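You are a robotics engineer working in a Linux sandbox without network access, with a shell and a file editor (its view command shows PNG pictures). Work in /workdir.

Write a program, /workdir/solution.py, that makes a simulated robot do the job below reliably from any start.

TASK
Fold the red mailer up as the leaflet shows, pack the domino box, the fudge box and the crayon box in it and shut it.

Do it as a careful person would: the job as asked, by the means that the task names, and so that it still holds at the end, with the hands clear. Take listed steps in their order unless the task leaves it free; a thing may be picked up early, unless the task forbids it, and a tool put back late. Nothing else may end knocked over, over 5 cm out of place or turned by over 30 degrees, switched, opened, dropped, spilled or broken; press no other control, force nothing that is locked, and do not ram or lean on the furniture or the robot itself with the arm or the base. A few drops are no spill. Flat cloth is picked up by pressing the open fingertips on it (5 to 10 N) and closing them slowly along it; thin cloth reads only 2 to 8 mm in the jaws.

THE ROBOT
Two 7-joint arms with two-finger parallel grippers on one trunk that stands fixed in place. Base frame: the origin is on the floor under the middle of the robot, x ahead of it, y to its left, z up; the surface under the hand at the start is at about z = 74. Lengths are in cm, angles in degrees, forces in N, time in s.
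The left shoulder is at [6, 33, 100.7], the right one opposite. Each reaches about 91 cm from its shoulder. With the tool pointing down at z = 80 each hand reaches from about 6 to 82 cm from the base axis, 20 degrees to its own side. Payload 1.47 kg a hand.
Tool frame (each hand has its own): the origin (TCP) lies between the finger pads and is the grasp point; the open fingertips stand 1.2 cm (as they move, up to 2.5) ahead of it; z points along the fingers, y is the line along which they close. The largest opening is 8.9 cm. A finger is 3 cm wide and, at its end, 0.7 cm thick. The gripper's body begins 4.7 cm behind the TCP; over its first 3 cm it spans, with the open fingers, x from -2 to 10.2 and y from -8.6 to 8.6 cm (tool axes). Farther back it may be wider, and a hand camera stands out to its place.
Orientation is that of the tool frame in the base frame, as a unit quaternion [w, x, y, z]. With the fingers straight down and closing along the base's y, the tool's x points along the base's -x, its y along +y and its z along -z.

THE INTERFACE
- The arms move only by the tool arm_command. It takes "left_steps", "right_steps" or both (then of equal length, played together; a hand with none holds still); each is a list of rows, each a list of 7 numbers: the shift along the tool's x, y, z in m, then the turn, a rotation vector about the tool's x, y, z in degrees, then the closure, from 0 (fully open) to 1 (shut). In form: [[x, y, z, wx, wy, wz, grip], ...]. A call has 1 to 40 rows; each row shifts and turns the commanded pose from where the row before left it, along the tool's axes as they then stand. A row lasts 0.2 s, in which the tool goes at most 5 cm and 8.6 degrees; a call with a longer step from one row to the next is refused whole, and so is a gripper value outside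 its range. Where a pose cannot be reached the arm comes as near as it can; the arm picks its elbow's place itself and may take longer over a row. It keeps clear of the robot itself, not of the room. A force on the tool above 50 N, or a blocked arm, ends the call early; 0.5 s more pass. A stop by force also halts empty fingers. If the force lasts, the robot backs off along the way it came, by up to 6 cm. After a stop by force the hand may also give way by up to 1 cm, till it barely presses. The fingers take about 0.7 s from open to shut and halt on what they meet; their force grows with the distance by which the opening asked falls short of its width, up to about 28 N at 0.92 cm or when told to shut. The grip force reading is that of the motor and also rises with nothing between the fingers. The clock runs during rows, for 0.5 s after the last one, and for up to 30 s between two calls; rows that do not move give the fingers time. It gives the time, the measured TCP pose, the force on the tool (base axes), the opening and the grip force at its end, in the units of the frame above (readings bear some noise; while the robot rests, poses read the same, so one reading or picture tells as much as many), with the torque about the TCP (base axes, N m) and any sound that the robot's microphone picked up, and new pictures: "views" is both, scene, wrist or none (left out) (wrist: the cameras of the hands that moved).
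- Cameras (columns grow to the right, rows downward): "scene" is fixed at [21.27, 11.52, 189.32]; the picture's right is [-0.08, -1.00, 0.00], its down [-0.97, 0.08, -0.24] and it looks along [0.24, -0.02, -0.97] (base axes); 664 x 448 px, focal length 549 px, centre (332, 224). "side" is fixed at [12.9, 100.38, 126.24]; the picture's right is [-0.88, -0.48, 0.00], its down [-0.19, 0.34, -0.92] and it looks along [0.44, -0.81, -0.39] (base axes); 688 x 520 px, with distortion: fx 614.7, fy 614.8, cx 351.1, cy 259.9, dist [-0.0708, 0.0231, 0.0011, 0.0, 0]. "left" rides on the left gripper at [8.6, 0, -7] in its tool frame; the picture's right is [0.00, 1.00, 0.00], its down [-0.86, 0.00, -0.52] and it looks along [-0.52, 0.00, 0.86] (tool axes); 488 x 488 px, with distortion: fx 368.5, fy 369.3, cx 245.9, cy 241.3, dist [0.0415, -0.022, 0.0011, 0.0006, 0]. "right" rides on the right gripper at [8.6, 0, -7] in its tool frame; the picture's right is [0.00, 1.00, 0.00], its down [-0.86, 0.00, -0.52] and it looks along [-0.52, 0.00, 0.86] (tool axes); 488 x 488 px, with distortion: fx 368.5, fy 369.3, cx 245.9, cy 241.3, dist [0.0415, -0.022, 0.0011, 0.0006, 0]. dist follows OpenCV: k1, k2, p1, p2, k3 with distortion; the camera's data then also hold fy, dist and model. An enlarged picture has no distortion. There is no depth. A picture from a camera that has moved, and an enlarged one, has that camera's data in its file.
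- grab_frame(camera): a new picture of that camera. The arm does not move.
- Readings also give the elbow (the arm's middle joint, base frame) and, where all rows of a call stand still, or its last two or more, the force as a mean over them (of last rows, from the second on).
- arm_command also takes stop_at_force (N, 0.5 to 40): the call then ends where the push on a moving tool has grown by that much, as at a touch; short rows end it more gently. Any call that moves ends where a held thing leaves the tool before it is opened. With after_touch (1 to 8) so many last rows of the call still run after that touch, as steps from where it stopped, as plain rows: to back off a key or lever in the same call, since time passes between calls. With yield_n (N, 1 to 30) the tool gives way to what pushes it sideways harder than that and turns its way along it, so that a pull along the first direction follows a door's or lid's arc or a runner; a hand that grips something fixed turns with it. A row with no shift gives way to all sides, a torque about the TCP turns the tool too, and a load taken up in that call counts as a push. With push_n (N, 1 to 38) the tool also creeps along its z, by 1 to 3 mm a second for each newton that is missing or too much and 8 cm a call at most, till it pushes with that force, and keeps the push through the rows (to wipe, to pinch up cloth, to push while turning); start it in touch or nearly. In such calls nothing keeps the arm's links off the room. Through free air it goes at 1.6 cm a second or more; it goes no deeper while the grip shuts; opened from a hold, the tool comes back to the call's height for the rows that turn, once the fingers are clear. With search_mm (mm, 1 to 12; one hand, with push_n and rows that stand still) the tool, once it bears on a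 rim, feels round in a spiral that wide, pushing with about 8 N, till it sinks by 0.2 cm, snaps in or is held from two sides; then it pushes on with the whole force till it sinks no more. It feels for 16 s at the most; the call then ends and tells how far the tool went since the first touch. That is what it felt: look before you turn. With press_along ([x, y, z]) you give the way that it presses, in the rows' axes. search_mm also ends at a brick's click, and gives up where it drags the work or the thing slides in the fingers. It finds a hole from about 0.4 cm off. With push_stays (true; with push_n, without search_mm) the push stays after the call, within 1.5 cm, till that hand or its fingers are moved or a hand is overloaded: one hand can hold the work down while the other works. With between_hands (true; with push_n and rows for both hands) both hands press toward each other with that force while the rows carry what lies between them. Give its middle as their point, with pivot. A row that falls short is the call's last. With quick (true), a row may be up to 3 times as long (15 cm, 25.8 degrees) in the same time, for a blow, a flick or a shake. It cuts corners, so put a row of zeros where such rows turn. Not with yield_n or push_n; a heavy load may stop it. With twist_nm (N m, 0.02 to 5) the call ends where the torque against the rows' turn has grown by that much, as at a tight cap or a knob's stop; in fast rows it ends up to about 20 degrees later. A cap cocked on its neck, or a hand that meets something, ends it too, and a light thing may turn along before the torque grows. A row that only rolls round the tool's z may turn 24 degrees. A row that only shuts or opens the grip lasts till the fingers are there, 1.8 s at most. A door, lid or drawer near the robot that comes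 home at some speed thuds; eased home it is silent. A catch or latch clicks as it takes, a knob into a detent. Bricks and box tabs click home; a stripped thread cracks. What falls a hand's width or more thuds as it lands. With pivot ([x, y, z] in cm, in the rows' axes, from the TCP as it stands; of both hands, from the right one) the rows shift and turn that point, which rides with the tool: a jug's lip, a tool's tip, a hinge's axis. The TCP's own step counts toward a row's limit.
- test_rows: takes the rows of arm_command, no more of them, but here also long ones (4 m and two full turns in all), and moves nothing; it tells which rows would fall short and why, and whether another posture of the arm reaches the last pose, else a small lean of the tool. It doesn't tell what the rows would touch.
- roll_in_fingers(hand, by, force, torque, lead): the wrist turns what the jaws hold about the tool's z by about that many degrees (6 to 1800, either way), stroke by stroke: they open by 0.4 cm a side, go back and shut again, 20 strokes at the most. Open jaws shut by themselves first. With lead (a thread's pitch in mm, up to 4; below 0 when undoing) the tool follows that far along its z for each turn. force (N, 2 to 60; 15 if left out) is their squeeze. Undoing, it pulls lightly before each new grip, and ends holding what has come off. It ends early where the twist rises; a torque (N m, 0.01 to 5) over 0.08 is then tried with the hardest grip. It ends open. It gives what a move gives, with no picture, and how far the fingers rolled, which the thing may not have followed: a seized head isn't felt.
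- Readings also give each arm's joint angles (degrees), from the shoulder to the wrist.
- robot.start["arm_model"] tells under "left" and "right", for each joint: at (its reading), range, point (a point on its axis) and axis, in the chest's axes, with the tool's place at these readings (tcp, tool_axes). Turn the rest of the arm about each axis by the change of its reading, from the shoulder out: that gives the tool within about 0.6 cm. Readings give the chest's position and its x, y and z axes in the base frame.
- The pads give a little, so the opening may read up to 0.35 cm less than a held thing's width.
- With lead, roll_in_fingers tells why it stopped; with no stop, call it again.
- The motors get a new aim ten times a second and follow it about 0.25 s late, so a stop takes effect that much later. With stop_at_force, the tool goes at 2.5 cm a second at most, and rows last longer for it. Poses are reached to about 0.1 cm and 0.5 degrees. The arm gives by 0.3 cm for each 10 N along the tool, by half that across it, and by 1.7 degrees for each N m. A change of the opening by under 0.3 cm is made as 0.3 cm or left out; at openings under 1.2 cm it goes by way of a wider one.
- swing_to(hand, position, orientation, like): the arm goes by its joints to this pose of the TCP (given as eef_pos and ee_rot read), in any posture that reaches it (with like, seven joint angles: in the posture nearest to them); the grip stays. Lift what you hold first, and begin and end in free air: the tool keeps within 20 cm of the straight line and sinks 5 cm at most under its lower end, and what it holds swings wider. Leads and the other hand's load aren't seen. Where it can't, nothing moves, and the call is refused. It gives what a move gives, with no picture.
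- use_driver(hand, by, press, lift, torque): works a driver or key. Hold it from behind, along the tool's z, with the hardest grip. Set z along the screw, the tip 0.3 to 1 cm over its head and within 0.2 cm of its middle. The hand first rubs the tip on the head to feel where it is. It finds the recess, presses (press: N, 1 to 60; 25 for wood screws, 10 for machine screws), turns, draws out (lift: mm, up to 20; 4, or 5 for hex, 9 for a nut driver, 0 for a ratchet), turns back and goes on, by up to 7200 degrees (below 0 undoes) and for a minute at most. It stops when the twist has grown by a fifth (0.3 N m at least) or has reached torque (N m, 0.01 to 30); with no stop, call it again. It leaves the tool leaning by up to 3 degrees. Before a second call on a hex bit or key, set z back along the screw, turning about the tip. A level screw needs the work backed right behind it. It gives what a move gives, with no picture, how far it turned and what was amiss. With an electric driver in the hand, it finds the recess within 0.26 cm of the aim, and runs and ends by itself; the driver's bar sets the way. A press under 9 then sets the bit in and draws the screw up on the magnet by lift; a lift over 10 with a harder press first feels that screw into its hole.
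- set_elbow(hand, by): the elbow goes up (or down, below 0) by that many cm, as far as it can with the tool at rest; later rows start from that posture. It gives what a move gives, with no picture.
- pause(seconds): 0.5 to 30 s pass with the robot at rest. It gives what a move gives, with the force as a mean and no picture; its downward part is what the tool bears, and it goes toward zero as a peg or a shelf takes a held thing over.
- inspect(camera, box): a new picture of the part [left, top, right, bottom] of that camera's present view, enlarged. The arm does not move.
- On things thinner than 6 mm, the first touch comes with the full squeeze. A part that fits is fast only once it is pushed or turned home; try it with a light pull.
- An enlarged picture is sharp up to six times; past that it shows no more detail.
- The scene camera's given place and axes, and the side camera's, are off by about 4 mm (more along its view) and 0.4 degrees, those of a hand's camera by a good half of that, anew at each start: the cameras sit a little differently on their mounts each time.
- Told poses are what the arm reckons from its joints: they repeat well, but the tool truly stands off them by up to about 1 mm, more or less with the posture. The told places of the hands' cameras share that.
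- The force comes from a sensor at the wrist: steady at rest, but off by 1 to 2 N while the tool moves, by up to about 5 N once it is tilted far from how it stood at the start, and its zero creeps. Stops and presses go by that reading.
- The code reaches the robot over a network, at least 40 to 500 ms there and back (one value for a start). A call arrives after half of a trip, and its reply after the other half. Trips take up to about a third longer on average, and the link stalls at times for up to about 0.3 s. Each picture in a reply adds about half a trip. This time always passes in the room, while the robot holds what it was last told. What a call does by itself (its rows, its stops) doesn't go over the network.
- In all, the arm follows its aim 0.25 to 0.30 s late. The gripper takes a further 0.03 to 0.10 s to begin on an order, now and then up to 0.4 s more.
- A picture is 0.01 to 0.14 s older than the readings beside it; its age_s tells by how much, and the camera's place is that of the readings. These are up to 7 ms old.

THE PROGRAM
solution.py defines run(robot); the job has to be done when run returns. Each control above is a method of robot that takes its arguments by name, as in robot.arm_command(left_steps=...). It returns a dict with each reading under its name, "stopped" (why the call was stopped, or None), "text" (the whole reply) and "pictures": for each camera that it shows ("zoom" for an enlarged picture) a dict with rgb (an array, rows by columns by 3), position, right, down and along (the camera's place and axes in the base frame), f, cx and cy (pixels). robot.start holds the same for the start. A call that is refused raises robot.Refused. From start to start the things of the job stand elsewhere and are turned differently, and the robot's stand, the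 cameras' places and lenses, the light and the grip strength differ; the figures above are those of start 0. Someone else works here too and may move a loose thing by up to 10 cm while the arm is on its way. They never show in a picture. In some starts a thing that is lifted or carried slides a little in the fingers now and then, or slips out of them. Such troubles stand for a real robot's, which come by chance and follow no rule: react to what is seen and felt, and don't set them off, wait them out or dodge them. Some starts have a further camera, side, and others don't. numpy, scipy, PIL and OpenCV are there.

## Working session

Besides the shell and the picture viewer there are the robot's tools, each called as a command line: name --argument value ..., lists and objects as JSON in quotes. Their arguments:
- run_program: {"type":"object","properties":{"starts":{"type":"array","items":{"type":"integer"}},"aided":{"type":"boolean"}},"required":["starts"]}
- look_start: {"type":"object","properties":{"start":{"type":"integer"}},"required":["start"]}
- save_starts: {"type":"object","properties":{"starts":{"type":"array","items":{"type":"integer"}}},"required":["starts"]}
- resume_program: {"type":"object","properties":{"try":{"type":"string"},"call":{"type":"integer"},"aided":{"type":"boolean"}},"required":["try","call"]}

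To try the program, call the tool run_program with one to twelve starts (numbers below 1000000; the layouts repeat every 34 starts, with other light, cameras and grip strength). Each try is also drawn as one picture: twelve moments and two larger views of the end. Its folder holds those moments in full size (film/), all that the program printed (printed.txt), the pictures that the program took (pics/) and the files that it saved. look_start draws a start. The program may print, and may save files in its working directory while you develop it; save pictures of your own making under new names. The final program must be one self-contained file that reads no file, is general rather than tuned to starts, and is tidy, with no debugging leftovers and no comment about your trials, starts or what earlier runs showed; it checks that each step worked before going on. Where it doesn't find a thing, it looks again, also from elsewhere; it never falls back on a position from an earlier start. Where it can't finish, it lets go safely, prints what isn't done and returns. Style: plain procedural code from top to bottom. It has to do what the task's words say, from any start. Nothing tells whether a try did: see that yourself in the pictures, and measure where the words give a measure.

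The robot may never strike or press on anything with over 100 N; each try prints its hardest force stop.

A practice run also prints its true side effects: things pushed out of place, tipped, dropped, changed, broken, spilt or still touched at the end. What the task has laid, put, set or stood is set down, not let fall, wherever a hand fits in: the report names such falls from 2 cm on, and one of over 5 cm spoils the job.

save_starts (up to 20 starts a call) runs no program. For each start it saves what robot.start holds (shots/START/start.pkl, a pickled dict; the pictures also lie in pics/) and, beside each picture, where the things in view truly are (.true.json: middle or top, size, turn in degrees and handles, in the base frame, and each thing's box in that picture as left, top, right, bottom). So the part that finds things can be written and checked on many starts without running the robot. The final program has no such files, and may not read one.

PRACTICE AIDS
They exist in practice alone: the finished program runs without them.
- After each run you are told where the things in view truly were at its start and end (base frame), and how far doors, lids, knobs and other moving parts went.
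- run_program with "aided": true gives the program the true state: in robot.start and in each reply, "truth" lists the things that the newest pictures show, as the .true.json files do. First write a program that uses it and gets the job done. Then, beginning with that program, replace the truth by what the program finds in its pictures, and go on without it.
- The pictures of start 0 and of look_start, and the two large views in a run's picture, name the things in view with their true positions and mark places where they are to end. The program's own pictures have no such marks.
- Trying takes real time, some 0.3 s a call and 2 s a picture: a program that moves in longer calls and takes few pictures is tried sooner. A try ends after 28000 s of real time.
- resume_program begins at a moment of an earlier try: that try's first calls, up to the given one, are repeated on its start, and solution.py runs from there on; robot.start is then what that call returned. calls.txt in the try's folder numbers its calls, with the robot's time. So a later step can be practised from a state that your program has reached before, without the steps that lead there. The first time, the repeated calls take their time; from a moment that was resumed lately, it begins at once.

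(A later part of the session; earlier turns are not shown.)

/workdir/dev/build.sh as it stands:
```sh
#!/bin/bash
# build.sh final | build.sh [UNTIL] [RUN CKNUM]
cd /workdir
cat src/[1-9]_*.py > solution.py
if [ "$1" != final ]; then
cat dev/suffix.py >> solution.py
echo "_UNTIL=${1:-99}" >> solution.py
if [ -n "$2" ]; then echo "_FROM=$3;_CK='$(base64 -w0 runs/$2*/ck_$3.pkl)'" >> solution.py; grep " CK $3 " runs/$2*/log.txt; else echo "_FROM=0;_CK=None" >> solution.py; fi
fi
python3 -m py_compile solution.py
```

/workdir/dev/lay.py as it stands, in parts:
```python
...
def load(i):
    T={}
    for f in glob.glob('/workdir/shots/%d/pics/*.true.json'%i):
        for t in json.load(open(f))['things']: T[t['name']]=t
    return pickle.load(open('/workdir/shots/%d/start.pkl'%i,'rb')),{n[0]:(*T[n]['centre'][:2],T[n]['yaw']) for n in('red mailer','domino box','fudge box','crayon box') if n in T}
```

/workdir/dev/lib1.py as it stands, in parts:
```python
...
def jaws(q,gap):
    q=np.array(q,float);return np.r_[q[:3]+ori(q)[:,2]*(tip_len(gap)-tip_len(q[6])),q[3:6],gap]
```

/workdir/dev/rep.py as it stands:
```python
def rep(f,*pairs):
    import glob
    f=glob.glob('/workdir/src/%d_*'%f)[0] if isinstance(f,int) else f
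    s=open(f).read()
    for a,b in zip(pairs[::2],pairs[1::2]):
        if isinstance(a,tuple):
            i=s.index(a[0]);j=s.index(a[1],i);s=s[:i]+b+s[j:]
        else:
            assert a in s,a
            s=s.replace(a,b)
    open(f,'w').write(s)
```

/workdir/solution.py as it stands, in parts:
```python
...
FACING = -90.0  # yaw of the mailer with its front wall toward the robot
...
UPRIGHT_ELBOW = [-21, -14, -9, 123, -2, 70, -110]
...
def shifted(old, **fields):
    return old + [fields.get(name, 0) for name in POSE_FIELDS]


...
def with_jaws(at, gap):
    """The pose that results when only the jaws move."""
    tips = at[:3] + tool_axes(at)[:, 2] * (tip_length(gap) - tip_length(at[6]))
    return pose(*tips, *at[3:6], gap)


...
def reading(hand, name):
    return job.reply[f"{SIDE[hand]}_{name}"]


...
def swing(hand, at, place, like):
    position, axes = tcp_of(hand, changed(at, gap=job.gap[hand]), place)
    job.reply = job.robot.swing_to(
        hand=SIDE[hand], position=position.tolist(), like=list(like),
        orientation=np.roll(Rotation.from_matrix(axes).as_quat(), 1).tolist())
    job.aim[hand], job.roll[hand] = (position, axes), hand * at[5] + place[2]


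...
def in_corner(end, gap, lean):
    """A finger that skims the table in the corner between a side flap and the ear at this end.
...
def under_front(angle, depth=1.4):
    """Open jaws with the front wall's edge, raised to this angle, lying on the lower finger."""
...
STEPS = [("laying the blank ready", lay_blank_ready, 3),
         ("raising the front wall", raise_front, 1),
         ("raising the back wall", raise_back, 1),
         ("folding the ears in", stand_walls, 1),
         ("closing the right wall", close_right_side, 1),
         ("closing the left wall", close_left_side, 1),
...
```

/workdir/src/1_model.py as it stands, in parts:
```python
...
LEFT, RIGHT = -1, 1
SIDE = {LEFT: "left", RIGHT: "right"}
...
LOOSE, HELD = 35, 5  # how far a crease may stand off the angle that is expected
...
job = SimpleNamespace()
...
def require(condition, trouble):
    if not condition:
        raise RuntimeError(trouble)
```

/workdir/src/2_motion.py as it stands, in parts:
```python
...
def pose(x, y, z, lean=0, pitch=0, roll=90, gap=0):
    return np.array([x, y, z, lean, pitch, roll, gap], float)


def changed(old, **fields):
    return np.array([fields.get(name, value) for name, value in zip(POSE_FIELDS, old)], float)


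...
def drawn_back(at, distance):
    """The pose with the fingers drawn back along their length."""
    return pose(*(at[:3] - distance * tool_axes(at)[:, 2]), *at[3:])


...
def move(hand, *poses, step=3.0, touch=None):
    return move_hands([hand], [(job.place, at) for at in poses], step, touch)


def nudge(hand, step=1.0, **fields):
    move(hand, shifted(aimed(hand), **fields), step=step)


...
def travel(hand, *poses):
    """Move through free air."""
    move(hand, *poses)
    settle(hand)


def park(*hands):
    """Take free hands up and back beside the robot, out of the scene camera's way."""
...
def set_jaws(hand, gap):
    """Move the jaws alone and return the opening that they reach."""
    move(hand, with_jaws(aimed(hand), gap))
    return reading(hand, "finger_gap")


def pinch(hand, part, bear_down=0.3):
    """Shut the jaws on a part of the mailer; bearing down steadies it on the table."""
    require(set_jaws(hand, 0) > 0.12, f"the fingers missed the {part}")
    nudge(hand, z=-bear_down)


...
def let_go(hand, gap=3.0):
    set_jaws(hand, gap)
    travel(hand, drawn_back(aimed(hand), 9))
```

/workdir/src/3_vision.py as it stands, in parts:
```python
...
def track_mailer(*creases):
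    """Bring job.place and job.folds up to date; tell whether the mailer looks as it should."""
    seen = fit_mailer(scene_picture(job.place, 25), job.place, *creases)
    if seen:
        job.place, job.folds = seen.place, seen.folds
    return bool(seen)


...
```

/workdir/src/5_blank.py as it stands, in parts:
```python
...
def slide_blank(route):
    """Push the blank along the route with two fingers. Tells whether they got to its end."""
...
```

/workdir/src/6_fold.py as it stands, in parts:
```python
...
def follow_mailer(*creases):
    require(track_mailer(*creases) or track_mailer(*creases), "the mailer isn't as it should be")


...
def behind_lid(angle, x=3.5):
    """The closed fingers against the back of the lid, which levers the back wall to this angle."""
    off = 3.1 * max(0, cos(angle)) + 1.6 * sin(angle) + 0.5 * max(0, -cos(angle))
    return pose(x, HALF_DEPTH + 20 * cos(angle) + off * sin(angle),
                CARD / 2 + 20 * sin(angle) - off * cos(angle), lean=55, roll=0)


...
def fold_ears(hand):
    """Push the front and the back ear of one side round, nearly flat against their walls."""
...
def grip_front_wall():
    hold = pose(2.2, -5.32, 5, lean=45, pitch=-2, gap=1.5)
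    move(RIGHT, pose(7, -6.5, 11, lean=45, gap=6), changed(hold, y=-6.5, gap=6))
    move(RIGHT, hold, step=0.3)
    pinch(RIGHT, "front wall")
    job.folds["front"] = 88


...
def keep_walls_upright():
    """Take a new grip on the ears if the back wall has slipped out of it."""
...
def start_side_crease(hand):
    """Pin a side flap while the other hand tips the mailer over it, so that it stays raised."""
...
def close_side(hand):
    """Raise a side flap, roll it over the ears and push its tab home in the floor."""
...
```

```bash
cd /workdir; cat > dev/end.py <<'E'
import pickle,glob,sys,re
for d in sorted(glob.glob('/workdir/runs/%03d_*'%int(sys.argv[1]))):
    L=open(d+'/log.txt').read();ck=re.findall(r' CK (\d+)',L)
    A=pickle.load(open(d+'/ck_%s.pkl'%ck[-1],'rb'))[2] if ck else {}
    print(d[14:],'CK',ck[-1:],' '.join('%s%.0f'%(k,A.get(k,0)) for k in 'L T rW lW rT rI lT lI'.split()),'regrips',len(re.findall(r'keep_walls_u:\d+>grip_ears',L))//8,'slides',len(set(re.findall(r'(\d+) lay_blank_re:\d+>hold_down',L)))//2,'picks',len(re.findall(r'pick_up:\d+ .* g[345]\.',L)),[l[:90] for l in L.split('\n') if 'FAIL' in l or 'REFUSED' in l])
E
python3 dev/end.py 61; grep -B4 -A2 FAIL runs/061_start6/log.txt | cut -c1-300; sed -n '/===== stand_walls/,/close_side/p' runs/061_start14/log.txt | grep -v fold_ears | sed -E 's/ +/ /g; s/^([0-9]+) [a-z_]+:[0-9]+>/\1 /' | uniq -w 8 | cut -c1-130 | tail -n +10
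```

```text
061_start14 CK ['12'] L91 T88 rW94 lW94 rT92 rI87 lT86 lI93 regrips 2 slides 1 picks 7 []
061_start15 CK ['12'] L92 T88 rW94 lW93 rT91 rI88 lT92 lI87 regrips 0 slides 2 picks 5 []
061_start6 CK ['12'] L91 T89 rW93 lW94 rT90 rI89 lT93 lI87 regrips 0 slides 1 picks 5 ["73 FAIL a pose is out of the arm's reach"]
061_start7 CK ['12'] L90 T89 rW92 lW94 rT88 rI91 lT91 lI87 regrips 0 slides 2 picks 4 []
69 lay_blank_re:918>slide_blank:891  |l[10.27, -6.96, 0.34] g5.0 F[1 1 3] |r[10.45, 6.82, 0.31] g5.0 F[ 1 -1  3] M[ 0.1 -0.2] -1 t0 
70 lay_blank_re:918>slide_blank:891  |l[10.28, -6.95, 0.32] g5.0 F[2 1 4] |r[10.41, 6.83, 0.32] g5.0 F[ 1 -1  3] M[-0.  -0.2] -1 t0 
71 lay_blank_re:918>slide_blank:891  |l[10.25, -6.93, 0.33] g5.0 F[1 2 4] |r[10.49, 6.87, 0.33] g5.0 F[0 2 3] M[0.1 0.3] -1 t0 
72 lay_blank_re:918>slide_blank:892  |l[11.4 -8.2  6.2] g5.0 F[0 0 0] |r[11.6  8.   6.3] g4.9 F[1 0 0] M[0.1 0.3] -1 t0 
73 FAIL a pose is out of the arm's reach
73 attempt:1366>lay_blank_re:919  |r[12.8 -3.3  8.2] g5.5 F[0 0 0] M[0.1 0.3] -1 t0  right hand out of reach, approached as far as the arm can: row 11 (row 11: the arm would meet the robot's body; short by 1.2 cm and 6.0 degrees)
74 release:1354>let_go:353  |r[12.9 -3.4  8.5] g7.0 F[0 0 0] M[0.1 0.3] -1 t0 
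140 grip_ears:1023 |l[8. 0.6 3.1] g3.0 F[-1 0 0] M[0.3 0.1] 0 t0 
141 grip_ears:1024 |l[8. 0.5 2.8] g3.0 F[0 0 1] M[0.3 0.1] 0 t0 stopped in row 5 (left hand): the force on the tool changed by as 
142 grip_ears:1026 |l[8. 0.6 2.7] g3.0 F[ 1 -2 8] M[0.3 0.1] 0 t0 
143 let_go:353 |r[ 2.3 -5.3 5. ] g3.0 F[0 0 0] M[0.3 0.1] 0 t0 
144 let_go:354 |r[ 8.7 -5.6 11.3] g3.0 F[0 0 0] M[0.3 0.1] 0 t0 
145 let_go:354 SW |r[ 8.5 -5.4 11.1] g3.0 F[0 0 0] M[0.3 0.1] 0 t0 
146 grip_ears:1028 |r[ 3.4 22.6 10.4] g0.0 F[0 0 0] M[0.3 0.1] 0 t0 
147 grip_ears:1029 |r[ 3.5 7.6 20. ] g0.0 F[0 0 0] M[0.3 0.1] 0 t0 B87
148 pinch:341 |l[7.9 0.6 2.7] g0.4 F[ 0 -2 8] M[0.3 0.2] 0 t0 lfe87 lbe88
149 pinch:342 |l[7.9 0.6 2.7] g0.4 F[-1 -1 10] M[0.3 0.2] 0 t0 
150 grip_ears:1031 |r[18. 10.6 19.5] g0.0 F[0 0 0] M[0.3 0.3] 1 t0 
151 grip_ears:1032 |r[22. 0. 16.] g0.0 F[ 0 -1 0] M[0.3 0.3] 1 t0 lbe89
152 fit [ 47.3 -0.3 -89.2 88.4] len114 sh1.00 err[-0.29, -0.08] -0.2
159 CK 4 t 354.1
159 ===== close_right_side
160 hold_down:348 |r[13.5 -2.2 4.5] g0.0 F[ 0 -1 0] M[0.2 0.1] 0 t0 
161 hold_down:349 |r[13.5 -2.2 1.5] g0.0 F[ 2 -4 10] M[0.2 0.1] 0 t0 
162 start_side_c:1073 |l[5.4 0.5 9.5] g0.5 F[ 0 -1 4] M[0.6 0.1] 0 t20 F75 B65 lfe93 lbe84 rO20
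163 start_side_c:1074 |r[28.1 -2.2 8. ] g0.0 F[0 0 0] M[0.6 0.1] 0 t20 
164 start_side_c:1075 |l[7.8 0.8 2.9] g0.3 F[-2 3 11] M[ 0.4 -1.2] -2 t1 F93 B62 lfe88 lbe72
165 start_side_c:1076 |r[36. -2. 16.] g0.0 F[0 0 0] J[ -27 -18 13 146 31 46 -168] M[ 0.4 -1.3] -2 t1 
166 fit [ 45.9 -0.2 -91. 63.6] len128 sh0.95 err[-0.47, -0.06] -0.0
167 keep_walls_u:1043 |r[20.1 -3. 18. ] g6.0 F[ 0 -1 0] M[0.5 0.1] 0 t1 
168 grip_front_w:1011 |r[ 2.2 -6.5 5. ] g6.0 F[ 0 -1 0] M[0.5 0.1] -0 t1 rO14
169 grip_front_w:1012 |r[ 2.3 -5.3 5. ] g1.5 F[0 0 0] M[ 0.5 -0.1] -1 t1 
170 pinch:341 |r[ 2.3 -5.2 5. ] g0.5 F[0 2 0] M[ 0.6 -0.2] -2 t1 lbe70
171 pinch:342 |r[ 2.3 -5.2 4.9] g0.5 F[1 1 5] M[ 0.6 -0.2] -2 t0 
172 let_go:353 |l[7.7 1.7 3.1] g3.0 F[-1 0 0] M[ 0.4 -0. ] -0 t0 F88 lfe89 lbe57
173 let_go:354 |l[ 7.9 -3.2 9.9] g3.0 F[0 0 0] M[ 0.4 -0. ] -0 t0 lbe65
174 let_go:354 SW |l[ 7.9 -3.2 10.1] g3.0 F[-1 -1 0] M[ 0.4 -0. ] -0 t0 
175 keep_walls_u:1046 |l[22. -3. 14.] g0.0 F[0 0 0] M[ 0.4 -0. ] 0 t0 
176 fit [ 45.8 -0.2 -91.3 63.2] len114 sh0.98 err[-0.37, -0.09] -0.3
177 grip_ears:1021 |l[ 8. -3.1 9.1] g3.1 F[0 0 0] M[0.4 0.1] 0 t0 
178 grip_ears:1023 |l[8. 0.6 3.2] g3.1 F[0 0 0] M[0.4 0.1] 0 t0 
179 grip_ears:1024 |l[8. 0.5 2.8] g3.1 F[ 0 -1 2] M[0.4 0.1] 0 t0 stopped in row 6 (left hand): the force on the tool changed by a
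180 grip_ears:1026 |l[8. 0.5 2.8] g3.1 F[ 1 -2 7] M[0.4 0.1] 0 t0 
181 let_go:353 |r[ 2.3 -5.2 4.9] g3.0 F[0 0 0] M[0.4 0.1] 0 t0 
182 let_go:354 |r[ 8.7 -5.4 11.2] g3.0 F[0 0 0] M[0.4 0.1] 0 t0 
183 grip_ears:1028 |r[ 3.5 22.6 10.6] g0.0 F[ 0 -1 0] M[0.4 0.1] 0 t0 
184 grip_ears:1028 SW |r[ 3.4 22.7 10.4] g0.0 F[ 0 -1 0] M[0.4 0.1] 0 t0 
185 grip_ears:1029 |r[ 3.5 7.6 20.1] g0.0 F[0 0 0] M[0.6 0.4] -1 t4 B81 L5 lbe63
186 pinch:341 |l[7.8 0.5 2.6] g0.4 F[-1 -1 4] M[0.6 0.7] -3 t3 F85 lfe85 lbe81
187 pinch:342 |l[7.8 0.5 2.6] g0.4 F[-2 -1 4] M[0.6 0.7] -3 t3 
188 grip_ears:1031 |r[18. 10.7 19.5] g0.0 F[ 0 -1 0] M[0.5 0.7] -3 t0 F82 B65 L1
189 grip_ears:1032 |r[22. 0. 16.] g0.0 F[ 0 -1 0] M[0.5 0.7] -3 t0 
190 fit [ 46.4 -0.4 -94.2 66.4] len125 sh0.99 err[-0.31, -0.13] -0.2
191 keep_walls_u:1043 |r[20. -3. 18.] g6.0 F[0 0 0] M[0.3 0.1] 0 t0 lfe87
192 grip_front_w:1011 |r[ 2.1 -6.5 5.1] g6.0 F[0 0 0] M[0.2 0.1] 0 t0 
193 grip_front_w:1012 |r[ 2.2 -5.3 5. ] g1.5 F[ 0 -1 0] M[0.2 0.1] 0 t0 
194 pinch:341 |r[ 2.1 -5.4 5. ] g0.5 F[-1 -3 0] M[0.1 0.3] 1 t0 F84 B63
195 pinch:342 |r[ 2.1 -5.4 5. ] g0.5 F[ 1 -5 6] M[0.1 0.3] 1 t0 
196 let_go:353 |l[ 8.1 -0.4 2.5] g3.0 F[0 0 0] M[0.2 0.2] 0 t0 F88
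197 let_go:354 |l[ 8. -5.2 10. ] g3.0 F[0 0 0] M[0.2 0.1] 0 t0 B61
198 keep_walls_u:1046 |l[22. -2.9 14. ] g0.0 F[0 0 0] M[0.2 0.2] 0 t0 
199 fit [ 46.4 -0.3 -94.2 62.2] len116 sh1.00 err[-0.33, -0.18] -0.2
200 grip_ears:1021 |l[ 8. -3.1 9.1] g3.1 F[-1 -1 0] M[0.3 0.2] 0 t0 
201 grip_ears:1023 |l[8.1 0.7 3.1] g3.1 F[0 0 0] M[0.3 0.2] 0 t0 
202 grip_ears:1024 |l[8. 0.7 2.8] g3.1 F[ 0 -1 1] M[0.3 0.2] 0 t0 stopped in row 5 (left hand): the force on the tool changed by a
203 grip_ears:1026 |l[8. 0.7 2.8] g3.1 F[ 1 -2 7] M[0.3 0.2] 0 t0 
204 let_go:353 |r[ 2.3 -5.2 5. ] g3.0 F[0 0 0] M[0.3 0.2] 0 t0 
205 let_go:354 |r[ 8.7 -5.5 11.3] g3.0 F[ 0 -1 0] M[0.3 0.2] 0 t0 
206 let_go:354 SW |r[ 8.8 -5.6 11.1] g3.0 F[0 0 0] M[0.3 0.2] 0 t0 
207 grip_ears:1028 |r[ 3.5 22.7 10.4] g0.0 F[ 0 -1 0] M[0.3 0.2] 0 t0 
208 grip_ears:1029 |r[ 3.5 7.6 20. ] g0.0 F[0 0 0] M[0.4 0.2] 0 t0 B87
209 pinch:341 |l[7.9 0.7 2.7] g0.4 F[ 0 -1 7] M[0.4 0.2] 0 t0 lfe85 lbe86
210 pinch:342 |l[7.9 0.7 2.7] g0.4 F[ 1 -2 10] M[0.4 0.2] 0 t0 
211 grip_ears:1031 |r[18. 10.7 19.5] g0.0 F[ 0 -1 0] M[0.3 0.3] 0 t0 
212 grip_ears:1032 |r[22. 0.1 16. ] g0.0 F[0 0 0] M[0.3 0.3] 1 t0 lfe87 lbe88
213 fit [ 46.6 -0.4 -93.6 88.6] len105 sh1.00 err[-0.2, -0.08] -0.6
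214 close_side:1097 |r[27. 0.4 2.2] g0.0 F[0 0 1] M[0.2 0.2] 1 t0 
```

```bash
cd /workdir; for s in 15 7; do grep -B5 -A2 -m2 "lay_blank_re.*hold_down:349" runs/061_start$s/log.txt | sed -E 's/ +/ /g; s/^([0-9]+) [a-z_]+:[0-9]+>/\1 /' | cut -c1-140 | head -9; grep "route" runs/061_start$s/log.txt | tail -2| sed -E 's/ +/ /g'; done; grep " fit .*err" runs/061_start14/log.txt | sed -E 's/ +/ /g' | uniq -w4 | head -24 | cut -c1-80
```

```text
57 slide_blank:891 |l[10.4, 7.0, 0.28] g5.1 F[1 0 0] |r[10.4 -6.8 0.5] g5.0 F[1 2 6] M[1.9 0.4] 13 t0 
58 slide_blank:891 |l[10.4 7.1 0.6] g5.1 F[1 2 4] |r[10.39, -6.85, 0.27] g5.0 F[0 1 3] M[0.5 4. ] 12 t0 
59 slide_blank:892 |l[11.7 8.2 6.4] g5.1 F[0 0 0] |r[11.5 -8.1 6.2] g4.9 F[0 0 0] J[ 28 -24 20 166 21 34 30] M[0.5 4. ] 12 t0 
60 lay_blank_re:919 |r[ 3.5 -10.7 6.8] g6.1 F[1 1 0] M[0.5 4. ] 12 t0 
61 hold_down:348 |l[ 3. -1. 3.7] g0.0 F[0 0 0] M[0.5 4. ] 12 t0 
62 hold_down:349 |l[ 3.1 -1. 0.5] g0.0 F[ 2 -4 14] M[0.6 4. ] 12 t0 
63 fit [ 37.7 -0.6 -78.4] len118 sh1.00 err[0.02, -0.06] -0.2
64 park:325 |l[ 4.7 -4. 18.1] g0.0 F[0 0 0] 
--
46 route edge 24.4 [ 52.6 2. -29.3 47.1 1.1 -29.3 44.5 5.5 -90. 33.8 0. -90. ] work [ 47. 0. -90.]
69 route edge 24.5 [ 37.7 -0.6 -78.5 37.6 -0.5 -78.5 37.5 0.5 -90. 33.9 0. -90. ] work [ 47. 0. -90.]
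41 slide_blank:891 |l[10.45, -6.81, 0.38] g4.9 F[0 0 0] |r[10.6 7. 0.5] g5.1 F[3 0 7] M[2.2 0.8] -3 t0 
42 slide_blank:891 |l[10.42, -6.95, 0.38] g4.9 F[0 0 0] |r[10.5 6.9 0.5] g5.1 F[ 3 -1 8] M[3.6 0.7] -3 t0 
43 slide_blank:892 |l[11.6 -8.1 6.3] g4.9 F[0 0 0] |r[11.6 8.1 6.1] g5.0 F[0 0 0] M[3.6 0.8] -3 t0 
44 lay_blank_re:919 |r[ 3.5 -10.9 6.7] g6.0 F[0 0 0] M[3.6 0.8] -3 t0 
45 hold_down:348 |l[ 3.1 -0.9 3.7] g0.0 F[0 0 1] M[3.6 0.8] -3 t0 
46 hold_down:349 |l[ 3.1 -0.9 0.5] g0.0 F[ 3 -4 16] M[3.7 0.9] -3 t0 
47 fit [ 49.8 -3.8 -92.8] len104 sh1.00 err[0.14, -0.2] 0.3
48 park:325 |l[ 6.9 -2. 18. ] g0.0 F[0 0 1] M[-0.2 0.1] -0 t0 
--
30 route edge 39.6 [ 57.6 -11.8 -111.3 49.3 -8.2 -111.3 49. -10. -90. 49.1 0. -90. ] work [ 47. 0. -90.]
53 route edge 39.6 [ 49.8 -3.8 -92.8 47.5 -3.8 -92.8 47.5 -4. -90. 49. 0. -90. ] work [ 47. 0. -90.]
4 fit [ 57.2 14.6 -86.1] len150 sh0.98 err[0.47, 0.25] -0.1
6 fit [ 56.5 15.3 -86.1] len62 sh0.93 err[-0.24, -0.37] -0.3
8 fit [ 57.1 15.2 -86.2] len116 sh0.86 err[-0.12, 0.24] -0.4
10 fit [ 57.2 14.6 -86.1] len150 sh0.98 err[0.47, 0.26] -0.1
14 fit [ 56.8 15.3 -86.2] len151 sh0.98 err[-0.18, -0.07] -0.2
30 fit [ 56.8 15.3 -86.2] len151 sh0.98 err[-0.18, -0.06] -0.2
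45 fit [ 56.8 15.3 -86.2] len152 sh0.98 err[-0.18, -0.07] -0.2
62 fit [ 56.8 15.3 -86.2] len152 sh0.98 err[-0.18, -0.07] -0.2
78 fit [ 56.8 15.3 -86.2] len152 sh0.98 err[-0.18, -0.07] -0.2
81 fit [ 56.8 15.3 -86.2] len109 sh0.97 err[-0.2, -0.06] -0.3
84 fit [ 56.8 15.3 -86.3] len105 sh0.97 err[-0.19, -0.06] -0.4
95 fit [ 43.8 0.3 -89.7] len99 sh1.00 err[-0.2, -0.12] -0.0
103 fit [ 47. -0.2 -89.8] len100 sh1.00 err[-0.21, -0.14] -0.2
111 fit [ 46.9 -0.3 -90.3 22.1] len118 sh1.00 err[-0.26, -0.17] 0.1
123 fit [ 47.1 -0.3 -89.8 66.5 67.4] len126 sh1.00 err[-0.26, -0.09] 0.2
129 fit [ 47. -0.3 -90.1 65.9] len101 sh1.00 err[-0.26, -0.06] -0.1
138 fit [ 47.1 -0.3 -90. 58.6] len112 sh1.00 err[-0.26, -0.08] -0.0
152 fit [ 47.3 -0.3 -89.2 88.4] len114 sh1.00 err[-0.29, -0.08] -0.2
166 fit [ 45.9 -0.2 -91. 63.6] len128 sh0.95 err[-0.47, -0.06] -0.0
176 fit [ 45.8 -0.2 -91.3 63.2] len114 sh0.98 err[-0.37, -0.09] -0.3
190 fit [ 46.4 -0.4 -94.2 66.4] len125 sh0.99 err[-0.31, -0.13] -0.2
199 fit [ 46.4 -0.3 -94.2 62.2] len116 sh1.00 err[-0.33, -0.18] -0.2
213 fit [ 46.6 -0.4 -93.6 88.6] len105 sh1.00 err[-0.2, -0.08] -0.6
248 fit [ 46.9 -0. -93.7 89.7] len88 sh1.00 err[-0.26, -0.09] 0.3
```

```bash
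cd /workdir; cp -r src bak/src061; python3 - <<'E'
import sys,re; sys.path.insert(0,'dev')
from rep import rep
rep(6,('def grip_front_wall():','def start_side_crease(hand):'),'''def fold_all_ears():
    """In the end the left hand has its front ear in the jaws and its palm on the front wall."""
    hold = pose(2.2, -5.32, 5, lean=45, pitch=-2, gap=1.5)
    move(RIGHT, pose(7, -6.5, 11, lean=45, gap=6), changed(hold, y=-6.5, gap=6))
    move(RIGHT, hold, step=0.3)
    pinch(RIGHT, "front wall")
    nudge(LEFT, step=3, z=8)
    job.folds["front"] = 88
    follow_mailer()
    fold_ears(LEFT)

    follow_mailer()
    astride = pose(8, 0.6, 3.2, pitch=-32, roll=180, gap=3)
    travel(LEFT, pose(14, -3, 14, lean=20, pitch=-15), pose(11, -3, 14, 0, -25, 180, 3),
           drawn_back(astride, 7))
    move(LEFT, astride, step=1)
    require(move(LEFT, changed(astride, z=1.3), step=0.15, touch=5),
            "the palm doesn't come to rest on the front wall")
    pinch(LEFT, "left front ear")
    let_go(RIGHT)
    travel(RIGHT, pose(22, -4, 16, lean=45))
    follow_mailer()
    fold_ears(RIGHT)


def catch_back_ear():
    """Push the back wall upright, so that its left ear joins the front one in the jaws."""
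    for gap in (3, 4.5, 6):
        travel(RIGHT, pose(22, 0, 16, lean=45), behind_lid(40, x=18), behind_lid(40))
        set_jaws(LEFT, gap)
        move(RIGHT, *map(behind_lid, range(44, 89, 2)))
        pinch(LEFT, "left ears", bear_down=0.1)
        move(RIGHT, behind_lid(80), behind_lid(80, x=18))
        travel(RIGHT, pose(22, 0, 16, lean=45))
        job.folds["back"] = 88
        follow_mailer()
        if job.folds["back"] > 73:
            job.folds["back"], job.springy = 89, {"back": HELD}
            return
    raise RuntimeError("the back wall doesn't stay upright")


''',
'''    travel(hand, pose(36, -2, 16, lean=15, pitch=-14, roll=130))
    job.folds[f"{SIDE[hand]} outer"] = 17
''','''    job.folds[f"{SIDE[hand]} outer"] = 17
''',
'''    keep_walls_upright()
    close_side(RIGHT)''','''    catch_back_ear()
    close_side(RIGHT)''',
'''    start_side_crease(LEFT)
    track_mailer()
''','''    start_side_crease(LEFT)
    travel(LEFT, pose(36, -2, 16, lean=15, pitch=-14, roll=120))
    track_mailer()
''',
'''    upright = job.folds["back"] > 80
''','',
'''        (8.3, 1.6, 3, 0), (6.5, 1.8, 3, 0),
        (5.1, 2.9, 3, 0) if upright else (4.8, 3, 2.3, 0),
        (4.8, 3.8, 3, 0) if upright else (4.2, 4.1, 2, 0))]
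''','''        (8.3, 1.6, 3, 0), (6.5, 1.8, 3, 0), (4.8, 3, 2.3, 0), (4.2, 4.1, 2, 0))]
''')
rep(7,'stand_walls','fold_all_ears')
rep(5,'''        elif slide_blank(route):
''','''        elif slide_blank(route):
            park(LEFT, RIGHT)
''')
E
dev/build.sh
```

```text
(no output)
```

run_program --starts '[14,8,27,0]' --aided true

```text
start 14: the program ran to its end; ended at 337 s after 189 calls; force stops 0; side effects: none; picture: runs/062_start14/film.png
truly, at the start (base frame, cm): red mailer middle [56.9, 15.1, 74.1], turned -86.0 degrees; domino box middle [53.3, -19.6, 74.8], turned -50.0 degrees; red mailer inside top [57.3, 15.1, 74.3], turned -86.0 degrees; fudge box middle [69.5, 33.0, 74.8], turned 17.0 degrees; crayon box middle [77.7, -13.9, 74.8], turned 155.0 degrees; red mailer left front ear middle [47.6, 24.7, 74.1], turned to -0.0 degrees (shut 90.0, open 0.0); red mailer left outer wall middle [56.1, 27.0, 74.1], turned to -0.0 degrees (shut 90.0, open 0.0); red mailer front wall middle [48.2, 14.5, 74.1], turned to 0.0 degrees (shut 90.0, open 0.0); red mailer left wall top middle [55.8, 31.0, 74.1], turned to 0.0 degrees (shut 90.0, open 0.0); red mailer left inner wall middle [55.5, 34.9, 74.1], turned to 0.0 degrees (shut 90.0, open 0.0); red mailer left back ear middle [64.8, 25.9, 74.1], turned to 0.0 degrees (shut 90.0, open 0.0); red mailer right front ear middle [49.0, 4.2, 74.1], turned to -0.0 degrees (shut 90.0, open 0.0); red mailer back wall middle [65.7, 15.7, 74.1], turned to -0.0 degrees (shut 90.0, open 0.0); red mailer right outer wall middle [57.7, 3.1, 74.1], turned to -0.0 degrees (shut 90.0, open 0.0); red mailer left lid wing middle [73.5, 26.1, 74.1], turned to 0.0 degrees (shut 90.0, open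 0.0); red mailer right back ear middle [66.2, 5.4, 74.1], turned to 0.0 degrees (shut 90.0, open 0.0)
truly, at the end (base frame, cm): red mailer middle [44.0, 0.0, 74.2], turned -89.0 degrees; domino box middle [50.0, -40.1, 74.8], turned 90.0 degrees; red mailer inside top [44.4, 0.0, 74.3], turned -89.0 degrees; fudge box middle [50.2, 44.0, 74.8], turned 0.0 degrees; crayon box middle [60.1, -40.1, 74.8], turned -90.0 degrees
truly, parts that move: red mailer left front ear turns from 90 (shut) to 0 (open) degrees: -0 at the start, -0 to -0 on the way, 0 at the end; red mailer left outer wall turns from 90 (shut) to 0 (open) degrees: -0 at the start, -0 to -0 on the way, -0 at the end; red mailer front wall turns from 90 (shut) to 0 (open) degrees: 0 at the start, 0 to 0 on the way, -0 at the end; red mailer left wall top turns from 90 (shut) to 0 (open) degrees: 0 at the start, 0 to 0 on the way, 0 at the end; red mailer left inner wall turns from 90 (shut) to 0 (open) degrees: 0 at the start, 0 to 0 on the way, 0 at the end; red mailer left back ear turns from 90 (shut) to 0 (open) degrees: 0 at the start, 0 to 0.1 on the way, 0 at the end; red mailer right front ear turns from 90 (shut) to 0 (open) degrees: -0 at the start, -0 to 0.4 on the way, 0.4 at the end; red mailer back wall turns from 90 (shut) to 0 (open) degrees: -0 at the start, -0 to -0 on the way, 0 at the end
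Trouble while laying the blank ready: a pose is out of the arm's reach.
Trouble while laying the blank ready: a pose is out of the arm's reach.
Trouble while laying the blank ready: a pose is out of the arm's reach.
Not done: laying the blank ready, raising the front wall, raising the back wall, folding the ears in, closing the right wall, closing the left wall, folding the lid's wings, folding the tuck flap, packing the domino box, packing the fudge box, packing the crayon box, shutting the lid

start 8: the program ran to its end; ended at 273 s after 140 calls; force stops 0; side effects: none; picture: runs/062_start8/film.png
truly, at the start (base frame, cm): red mailer middle [50.3, 11.3, 74.1], turned -127.0 degrees; domino box middle [40.3, -27.3, 74.8], turned -20.0 degrees; red mailer inside top [50.6, 11.0, 74.3], turned -127.0 degrees; fudge box middle [46.4, 42.7, 74.8], turned 2.0 degrees; crayon box middle [63.4, -20.0, 74.8], turned 34.0 degrees; red mailer front wall middle [43.3, 16.6, 74.1], turned to -0.0 degrees (shut 90.0, open 0.0); red mailer left front ear middle [49.6, 24.7, 74.1], turned to -0.0 degrees (shut 90.0, open 0.0); red mailer right front ear middle [37.2, 8.4, 74.1], turned to -0.0 degrees (shut 90.0, open 0.0); red mailer left outer wall middle [57.5, 20.8, 74.1], turned to -0.0 degrees (shut 90.0, open 0.0); red mailer left wall top middle [60.0, 24.0, 74.1], turned to 0.0 degrees (shut 90.0, open 0.0); red mailer right outer wall middle [43.0, 1.7, 74.1], turned to -0.0 degrees (shut 90.0, open 0.0); red mailer right inner wall middle [38.2, -4.5, 74.1], turned to 0.0 degrees (shut 90.0, open 0.0); red mailer left inner wall middle [62.3, 27.1, 74.1], turned to 0.0 degrees (shut 90.0, open 0.0); red mailer back wall middle [57.3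, 5.9, 74.1], turned to -0.0 degrees (shut 90.0, open 0.0); red mailer right wall top middle [40.6, -1.4, 74.1], turned to 0.0 degrees (shut 90.0, open 0.0); red mailer right back ear middle [50.9, -2.1, 74.1], turned to 0.0 degrees (shut 90.0, open 0.0)
truly, at the end (base frame, cm): red mailer middle [39.3, 0.0, 74.2], turned -91.0 degrees; domino box middle [50.2, -40.0, 74.8], turned 0.0 degrees; red mailer inside top [39.7, 0.0, 74.3], turned -91.0 degrees; fudge box middle [46.4, 42.7, 74.8], turned 2.0 degrees; crayon box middle [37.0, -39.9, 74.8], turned 90.0 degrees
truly, parts that move: red mailer front wall turns from 90 (shut) to 0 (open) degrees: -0 at the start, -0 to -0 on the way, -0 at the end; red mailer left front ear turns from 90 (shut) to 0 (open) degrees: -0 at the start, -0 to -0 on the way, 0 at the end; red mailer right front ear turns from 90 (shut) to 0 (open) degrees: -0 at the start, -0 to -0 on the way, 0 at the end; red mailer left outer wall turns from 90 (shut) to 0 (open) degrees: -0 at the start, -0 to -0 on the way, 0 at the end; red mailer left wall top turns from 90 (shut) to 0 (open) degrees: 0 at the start, 0 to 0 on the way, 0 at the end; red mailer right outer wall turns from 90 (shut) to 0 (open) degrees: -0 at the start, -0 to -0 on the way, 0 at the end; red mailer right inner wall turns from 90 (shut) to 0 (open) degrees: 0 at the start, 0 to 0 on the way, 0 at the end; red mailer left inner wall turns from 90 (shut) to 0 (open) degrees: 0 at the start, 0 to 0 on the way, -0 at the end
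Trouble while laying the blank ready: a pose is out of the arm's reach.
The right hand is hindered: a pose is out of the arm's reach
Trouble while laying the blank ready: a pose is out of the arm's reach.
The right hand is hindered: a pose is out of the arm's reach
Trouble while laying the blank ready: a pose is out of the arm's reach.
The right hand is hindered: a pose is out of the arm's reach
Not done: laying the blank ready, raising the front wall, raising the back wall, folding the ears in, closing the right wall, closing the left wall, folding the lid's wings, folding the tuck flap, packing the domino box, packing the fudge box, packing the crayon box, shutting the lid

start 27: the program ran to its end; ended at 526 s after 213 calls; force stops 0; side effects: none; picture: runs/062_start27/film.png
truly, at the start (base frame, cm): red mailer middle [55.9, 8.4, 74.1], turned -88.0 degrees; domino box middle [54.0, -32.3, 74.8], turned -5.0 degrees; red mailer inside top [56.3, 8.4, 74.3], turned -88.0 degrees; fudge box middle [66.6, 36.1, 74.8], turned -144.0 degrees; crayon box middle [71.4, -13.2, 74.8], turned -159.0 degrees; red mailer left front ear middle [46.9, 18.4, 74.1], turned to -0.0 degrees (shut 90.0, open 0.0); red mailer left wall top middle [55.4, 24.4, 74.1], turned to 0.0 degrees (shut 90.0, open 0.0); red mailer left outer wall middle [55.5, 20.4, 74.1], turned to -0.0 degrees (shut 90.0, open 0.0); red mailer front wall middle [47.1, 8.1, 74.1], turned to 0.0 degrees (shut 90.0, open 0.0); red mailer left inner wall middle [55.3, 28.3, 74.1], turned to 0.0 degrees (shut 90.0, open 0.0); red mailer right inner wall middle [56.4, -11.5, 74.1], turned to 0.0 degrees (shut 90.0, open 0.0); red mailer right front ear middle [47.5, -2.1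, 74.1], turned to -0.0 degrees (shut 90.0, open 0.0); red mailer right wall top middle [56.3, -7.6, 74.1], turned to 0.0 degrees (shut 90.0, open 0.0); red mailer right outer wall middle [56.2, -3.6, 74.1], turned to -0.0 degrees (shut 90.0, open 0.0); red mailer left back ear middle [64.2, 18.9, 74.1], turned to 0.0 degrees (shut 90.0, open 0.0); red mailer back wall middle [64.7, 8.6, 74.1], turned to -0.0 degrees (shut 90.0, open 0.0)
truly, at the end (base frame, cm): red mailer middle [48.5, -0.6, 74.1], turned -89.0 degrees; domino box middle [50.0, -40.0, 74.8], turned 0.0 degrees; red mailer inside top [48.9, -0.6, 74.3], turned -89.0 degrees; fudge box middle [66.6, 36.1, 74.8], turned -144.0 degrees; crayon box middle [63.5, -40.3, 74.8], turned -91.0 degrees
truly, parts that move: red mailer left front ear turns from 90 (shut) to 0 (open) degrees: -0 at the start, -0.3 to 172 on the way, 89.5 at the end; red mailer left wall top turns from 90 (shut) to 0 (open) degrees: 0 at the start, 0 to 1.1 on the way, 0.1 at the end; red mailer left outer wall turns from 90 (shut) to 0 (open) degrees: -0 at the start, -0.1 to 2.5 on the way, 0.4 at the end; red mailer front wall turns from 90 (shut) to 0 (open) degrees: 0 at the start, 0 to 88.3 on the way, 67.5 at the end; red mailer left inner wall turns from 90 (shut) to 0 (open) degrees: 0 at the start, 0 to 0 on the way, -0 at the end; red mailer right inner wall turns from 90 (shut) to 0 (open) degrees: 0 at the start, 0 to 122.1 on the way, 72.9 at the end; red mailer right front ear turns from 90 (shut) to 0 (open) degrees: -0 at the start, -0.3 to 163.4 on the way, 85.1 at the end; red mailer right wall top turns from 90 (shut) to 0 (open) degrees: 0 at the start, 0 to 67.8 on the way, 36.4 at the end
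Trouble while closing the right wall: the right wall's tab doesn't click home.
Not done: closing the right wall, closing the left wall, folding the lid's wings, folding the tuck flap, packing the domino box, packing the fudge box, packing the crayon box, shutting the lid

start 0: the program ran to its end; ended at 331 s after 163 calls; force stops 0; side effects: none; picture: runs/062_start0/film.png
truly, at the start (base frame, cm): red mailer middle [47.1, 9.5, 74.1], turned 149.0 degrees; domino box middle [39.5, -31.2, 74.8], turned 0.0 degrees; red mailer inside top [46.9, 9.2, 74.3], turned 149.0 degrees; fudge box middle [61.9, 34.7, 74.8], turned 137.0 degrees; crayon box middle [60.4, -17.2, 74.8], turned -141.0 degrees; red mailer right front ear middle [42.9, 22.3, 74.1], turned to -0.0 degrees (shut 90.0, open 0.0); red mailer left lid wing middle [46.5, -10.4, 74.1], turned to 0.0 degrees (shut 90.0, open 0.0); red mailer right outer wall middle [36.9, 15.8, 74.1], turned to -0.0 degrees (shut 90.0, open 0.0); red mailer right wall top middle [33.5, 17.9, 74.1], turned to 0.0 degrees (shut 90.0, open 0.0); red mailer front wall middle [51.7, 17.0, 74.1], turned to 0.0 degrees (shut 90.0, open 0.0); red mailer right inner wall middle [30.1, 19.9, 74.1], turned to 0.0 degrees (shut 90.0, open 0.0); red mailer left back ear middle [51.3, -3.2, 74.1], turned to 0.0 degrees (shut 90.0, open 0.0); red mailer right back ear middle [33.8, 7.5, 74.1], turned to 0.0 degrees (shut 90.0, open 0.0); red mailer back wall middle [42.5, 2.0, 74.1], turned to -0.0 degrees (shut 90.0, open 0.0); red mailer tuck flap middle [33.7, -12.4, 74.1], turned to -0.0 degrees (shut 90.0, open 0.0); red mailer lid middle [38.0, -5.4, 74.1], turned to -0.0 degrees (shut 90.0,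 open 0.0)
truly, at the end (base frame, cm): red mailer middle [34.3, 0.0, 74.2], turned -91.0 degrees; domino box middle [49.6, -40.0, 74.8], turned 0.0 degrees; red mailer inside top [34.7, 0.0, 74.3], turned -91.0 degrees; fudge box middle [61.9, 34.7, 74.8], turned 137.0 degrees; crayon box middle [63.1, -40.2, 74.8], turned -90.0 degrees
truly, parts that move: red mailer right front ear turns from 90 (shut) to 0 (open) degrees: -0 at the start, -0 to -0 on the way, 0 at the end; red mailer left lid wing turns from 90 (shut) to 0 (open) degrees: 0 at the start, 0 to 0 on the way, 0 at the end; red mailer right outer wall turns from 90 (shut) to 0 (open) degrees: -0 at the start, -0 to -0 on the way, -0 at the end; red mailer right wall top turns from 90 (shut) to 0 (open) degrees: 0 at the start, 0 to 0.1 on the way, 0.1 at the end; red mailer front wall turns from 90 (shut) to 0 (open) degrees: 0 at the start, 0 to 0 on the way, -0 at the end; red mailer right inner wall turns from 90 (shut) to 0 (open) degrees: 0 at the start, 0 to 0 on the way, 0 at the end; red mailer left back ear turns from 90 (shut) to 0 (open) degrees: 0 at the start, 0 to 0 on the way, 0 at the end; red mailer right back ear turns from 90 (shut) to 0 (open) degrees: 0 at the start, 0 to 0.3 on the way, 0.2 at the end
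Trouble while laying the blank ready: a pose is out of the arm's reach.
The right hand is hindered: a pose is out of the arm's reach
Trouble while laying the blank ready: a pose is out of the arm's reach.
The right hand is hindered: a pose is out of the arm's reach
Trouble while laying the blank ready: a pose is out of the arm's reach.
The right hand is hindered: a pose is out of the arm's reach
Not done: laying the blank ready, raising the front wall, raising the back wall, folding the ears in, closing the right wall, closing the left wall, folding the lid's wings, folding the tuck flap, packing the domino box, packing the fudge box, packing the crayon box, shutting the lid
```

```bash
cd /workdir; for s in 14 8 0; do grep -m1 -A1 FAIL runs/062_start$s/log.txt | tail -1| sed -E 's/ +/ /g' | cut -c1-300; done; sed -n '/===== fold_all_ears/,$p' runs/062_start27/log.txt | sed -E 's/ +/ /g; s/^([0-9]+) [a-z_]+:[0-9]+>/\1 /; s/ t0//' | uniq -w 8 | cut -c1-120 | sed -n 14,58p
```

```text
113 attempt:1353>lay_blank_re:920 |r[ 31.1 -14.6 16. ] g5.6 F[0 0 0] J[ -12 -89 23 181 28 66 -104] M[-0.1 0.3] 1 t0 right hand out of reach, approached as far as the arm can: row 11 (row 11: the arm would meet the robot's body; short by 2.0 cm and 2.0 degrees)
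64 attempt:1353>lay_blank_re:920 |r[ 32.3 -12.8 16.5] g5.5 F[ 0 1 -1] J[ -23 -105 24 181 32 84 -113] M[0. 0.3] -1 t0 right hand out of reach, approached as far as the arm can: row 10 (row 10: the arm would meet the robot's body; short by 2.2 cm and 2.0 degrees)
84 attempt:1353>lay_blank_re:920 |r[ 32.6 -10.7 16.8] g5.5 F[0 0 1] J[ -29 -116 20 181 30 96 -117] M[0. 0.1] -1 t0 right hand out of reach, approached as far as the arm can: row 10 (row 10: joint 2, 4 at its end (1 is at the shoulder); short by 2.7 cm and 2.0 degre
135 fold_ears:1003 |l[20.1 0. 10. ] g0.0 F[0 0 0] 
136 fit [ 48.2 -0.5 -89.5 58.5] len115 sh0.99 err[0.18, 0.2] 0.2
137 fold_all_ear:1020 |l[ 8.1 -3. 9.2] g3.1 F[0 0 0] M[-0.2 -0.2] -0 
138 fold_all_ear:1022 |l[8. 0.7 3.2] g3.1 F[0 0 0] M[-0.2 -0.2] 0 
139 fold_all_ear:1023 |l[8. 0.7 2.7] g3.1 F[0 0 1] M[-0.2 -0.2] 0 stopped in row 7 (left hand): the force on the tool ch
140 pinch:341 |l[8.1 0.6 2.7] g0.3 F[0 2 0] M[-0.2 -0.2] 0 lfe92 lbe91
141 pinch:342 |l[8. 0.7 2.7] g0.3 F[1 0 6] M[-0.2 -0.2] 0 
142 let_go:353 |r[ 2.2 -5.6 5. ] g3.0 F[ 1 -1 0] M[-0.1 -0.2] 0 
143 let_go:354 |r[ 8.6 -5.9 11.4] g3.0 F[ 1 -1 0] M[-0.1 -0.2] 0 
144 let_go:354 SW |r[ 8.6 -5.9 11.1] g3.0 F[ 1 -1 0] M[-0.1 -0.2] 0 
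145 fold_all_ear:1027 |r[22. -4.1 16. ] g0.0 F[ 1 -1 0] M[ 0. -0.2] 0 
146 fit [ 48.2 -0.6 -89.2 58.7] len131 sh1.00 err[0.09, 0.17] -0.2
147 fold_ears:992 |r[12.8 -7.9 4. ] g0.0 F[ 1 -1 0] M[-0.1 -0.2] -0 
148 fold_ears:993 |r[ 5.5 -3.8 4. ] g0.0 F[2 0 0] M[-0.2 -0.3] -1 F87 rfe163 lbe90
149 fold_ears:994 |r[12. -2. 4.] g0.0 F[1 0 0] M[-0.1 -0.3] -1 rfe85 lfe90
150 fold_ears:1000 |r[17. 8.4 4. ] g0.0 F[ 1 -1 0] M[-0.1 -0.3] -1 
151 fold_ears:1001 |r[4.2 4. 1.9] g0.0 F[ 1 -3 -1] M[-0.4 0.1] 2 lfe92 rbe159 lbe93
152 fold_ears:1002 |r[13. 2. 3.9] g0.0 F[ 1 -1 0] M[-0.3 -0.1] 1 rbe82
153 fold_ears:1003 |r[20. -0.1 10. ] g0.0 F[ 1 -1 -1] M[-0.3 -0.1] 1 
153 CK 4 t 398.4
153 ===== close_right_side
154 hold_down:348 |r[13.5 -2.3 4.4] g0.0 F[ 1 -1 -1] M[-0.3 -0.1] 0 
155 hold_down:349 |r[13.5 -2.2 1.5] g0.0 F[ 2 -4 8] M[-0.2 -0.2] 0 lbe91
156 start_side_c:1060 |l[5.6 0.7 9.4] g0.3 F[0 1 0] M[ 0.5 -0.2] 1 t25 rO25
157 start_side_c:1061 |r[28.1 -2.3 7.9] g0.0 F[ 1 -1 0] M[ 0.5 -0.2] 0 t25 
158 start_side_c:1062 |l[8. 0.8 2.7] g0.3 F[ 1 -4 7] lfe90
159 catch_back_e:1035 |r[ 3.6 22.6 10.4] g0.0 F[ 1 -1 0] 
160 catch_back_e:1036 |l[8.1 0.6 2.7] g3.0 F[0 0 1] F80 lbe88
161 catch_back_e:1037 |r[ 3.5 7.4 20. ] g0.0 F[ 1 -1 0] M[ 0.1 -0.2] -2 F76 B86 lfe88
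162 pinch:341 |l[8.1 0.6 2.7] g0.3 F[0 0 0] L3 lfe90 lbe90
163 pinch:342 |l[8. 0.7 2.7] g0.3 F[ 0 -2 5] 
164 catch_back_e:1039 |r[18. 10.6 19.4] g0.0 F[ 0 -1 0] L1
165 catch_back_e:1040 |r[22. -0.1 15.9] g0.0 F[ 1 -1 0] 
166 fit [ 48.5 -0.6 -89.3 87.6] len88 sh0.90 err[0.1, 0.16] -0.3
167 close_side:1083 |r[27. 0.2 2.1] g0.0 F[1 0 0] M[-0.1 -0.2] 0 
168 close_side:1084 |r[11.9 0.3 12.6] g4.5 F[2 0 0] M[-0.2 -0.2] -0 rO84 rT6 rI6
169 close_side:1085 |r[6.9 0.2 8. ] g5.5 F[2 1 2] M[-0.2 -0.2] -0 rfe90 rbe90 rO90 rT55 rI41
170 close_side:1088 |r[7. 0.8 2.5] g3.8 F[ 0 -1 1] M[-0.2 -0.2] -0 rfe89 rT68 rI90
171 close_side:1092 |r[7.1 0.7 1.7] g3.8 F[0 0 1] M[-0.2 -0.2] -0 rT66 rI95
172 close_side:1093 |r[6.8 0.8 1.5] g3.8 F[ 4 -9 21] M[-0.2 -0.2] 0 rfe94 rI93
173 close_side:1094 |r[7.6 0.8 2.7] g2.6 F[-1 0 -1] M[-0.2 -0.2] -0 rfe89 rT63 rI105
174 close_side:1096 |r[7.8 0.8 2.6] g0.9 F[4 1 0] M[-0.1 -0.2] -0 rI118
175 close_side:1099 |r[7.9 0.7 2.7] g1.4 F[-2 0 -1] M[-0.1 -0.2] -0 rT56 rI121
176 close_side:1101 |r[7.8 0.6 3.6] g1.4 F[-1 0 -1] M[-0. -0.3] -1 t1 rT54
177 close_side:1102 |r[7.9 0.7 3.6] g0.9 F[-2 0 0] M[ 0. -0.2] -0 t1 rT58
```

```bash
cd /workdir; python3 - <<'E'
import sys,re; sys.path.insert(0,'dev')
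from rep import rep
rep(6,('def fold_all_ears():','        move(RIGHT, *map(behind_lid, range(44, 89, 2)))'),'''def grip_front_wall():
    hold = pose(2.2, -5.32, 5, lean=45, pitch=-2, gap=1.5)
    move(RIGHT, pose(7, -6.5, 11, lean=45, gap=6), changed(hold, y=-6.5, gap=6))
    move(RIGHT, hold, step=0.3)
    pinch(RIGHT, "front wall")
    job.folds["front"] = 88


def astride_ears(z, gap):
    return pose(8, 0.6, z, pitch=-32, roll=180, gap=gap)


def take_over_front_wall(gap):
    """With its jaws round the left ears, the left hand holds the front wall up by its palm."""
    move(LEFT, with_jaws(astride_ears(3.2, 3), gap), step=1)
    require(move(LEFT, with_jaws(astride_ears(1.3, 3), gap), step=0.15, touch=5),
            "the palm doesn't come to rest on the front wall")
    nudge(LEFT, z=-0.3)
    let_go(RIGHT)
    travel(RIGHT, pose(22, -2, 17, lean=45))


def fold_all_ears():
    grip_front_wall()
    nudge(LEFT, step=3, z=8)
    follow_mailer()
    fold_ears(LEFT)
    follow_mailer()
    travel(LEFT, pose(14, -3, 14, lean=20, pitch=-15), pose(11, -3, 14, 0, -25, 180, 3),
           drawn_back(astride_ears(3.2, 3), 7))
    take_over_front_wall(3)
    pinch(LEFT, "left front ear", bear_down=0.1)
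    follow_mailer()
    fold_ears(RIGHT)


def catch_back_ear():
    """Push the back wall upright, so that its left ear joins the front one in the jaws."""
    for gap in (3, 4.5, 6):
        travel(RIGHT, pose(20, -3, 18, lean=45, gap=6))
        follow_mailer()
        grip_front_wall()
        set_jaws(LEFT, gap)
        take_over_front_wall(gap)
        travel(RIGHT, behind_lid(40, x=18), behind_lid(40))
''')
rep(5,'''            park(LEFT, RIGHT)
''','')
E
dev/build.sh 1; cat >> solution.py <<'E'

def _exp():
    for x in (32.5,39,54):
      for mode in (0,1):
        park(LEFT,RIGHT)
        job.place=np.array([x,0,FACING]);up=8
        try:
            for h in SIDE: travel(h, shifted(in_corner(h,5,5),x=1.2,y=1.2*h,z=6))
            if mode: swing(RIGHT, shifted(under_front(0), x=10, y=-2, z=9),job.place,UPRIGHT_ELBOW)
            else: travel(RIGHT, shifted(under_front(0), x=10, y=-2, z=9))
            a=np.round(reading(RIGHT,'joint angles'))
            travel(RIGHT,shifted(under_front(0), y=-1.6, z=6))
            print(x,mode,a,np.round(reading(RIGHT,'joint angles')),np.round(reading(RIGHT,'elbow')))
        except Exception as e: print(x,mode,e,np.round(reading(RIGHT,'joint angles')))
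    _sys.exit(0)
STEPS[0]=('x',_exp,1)
E
```

```text
(no output)
```

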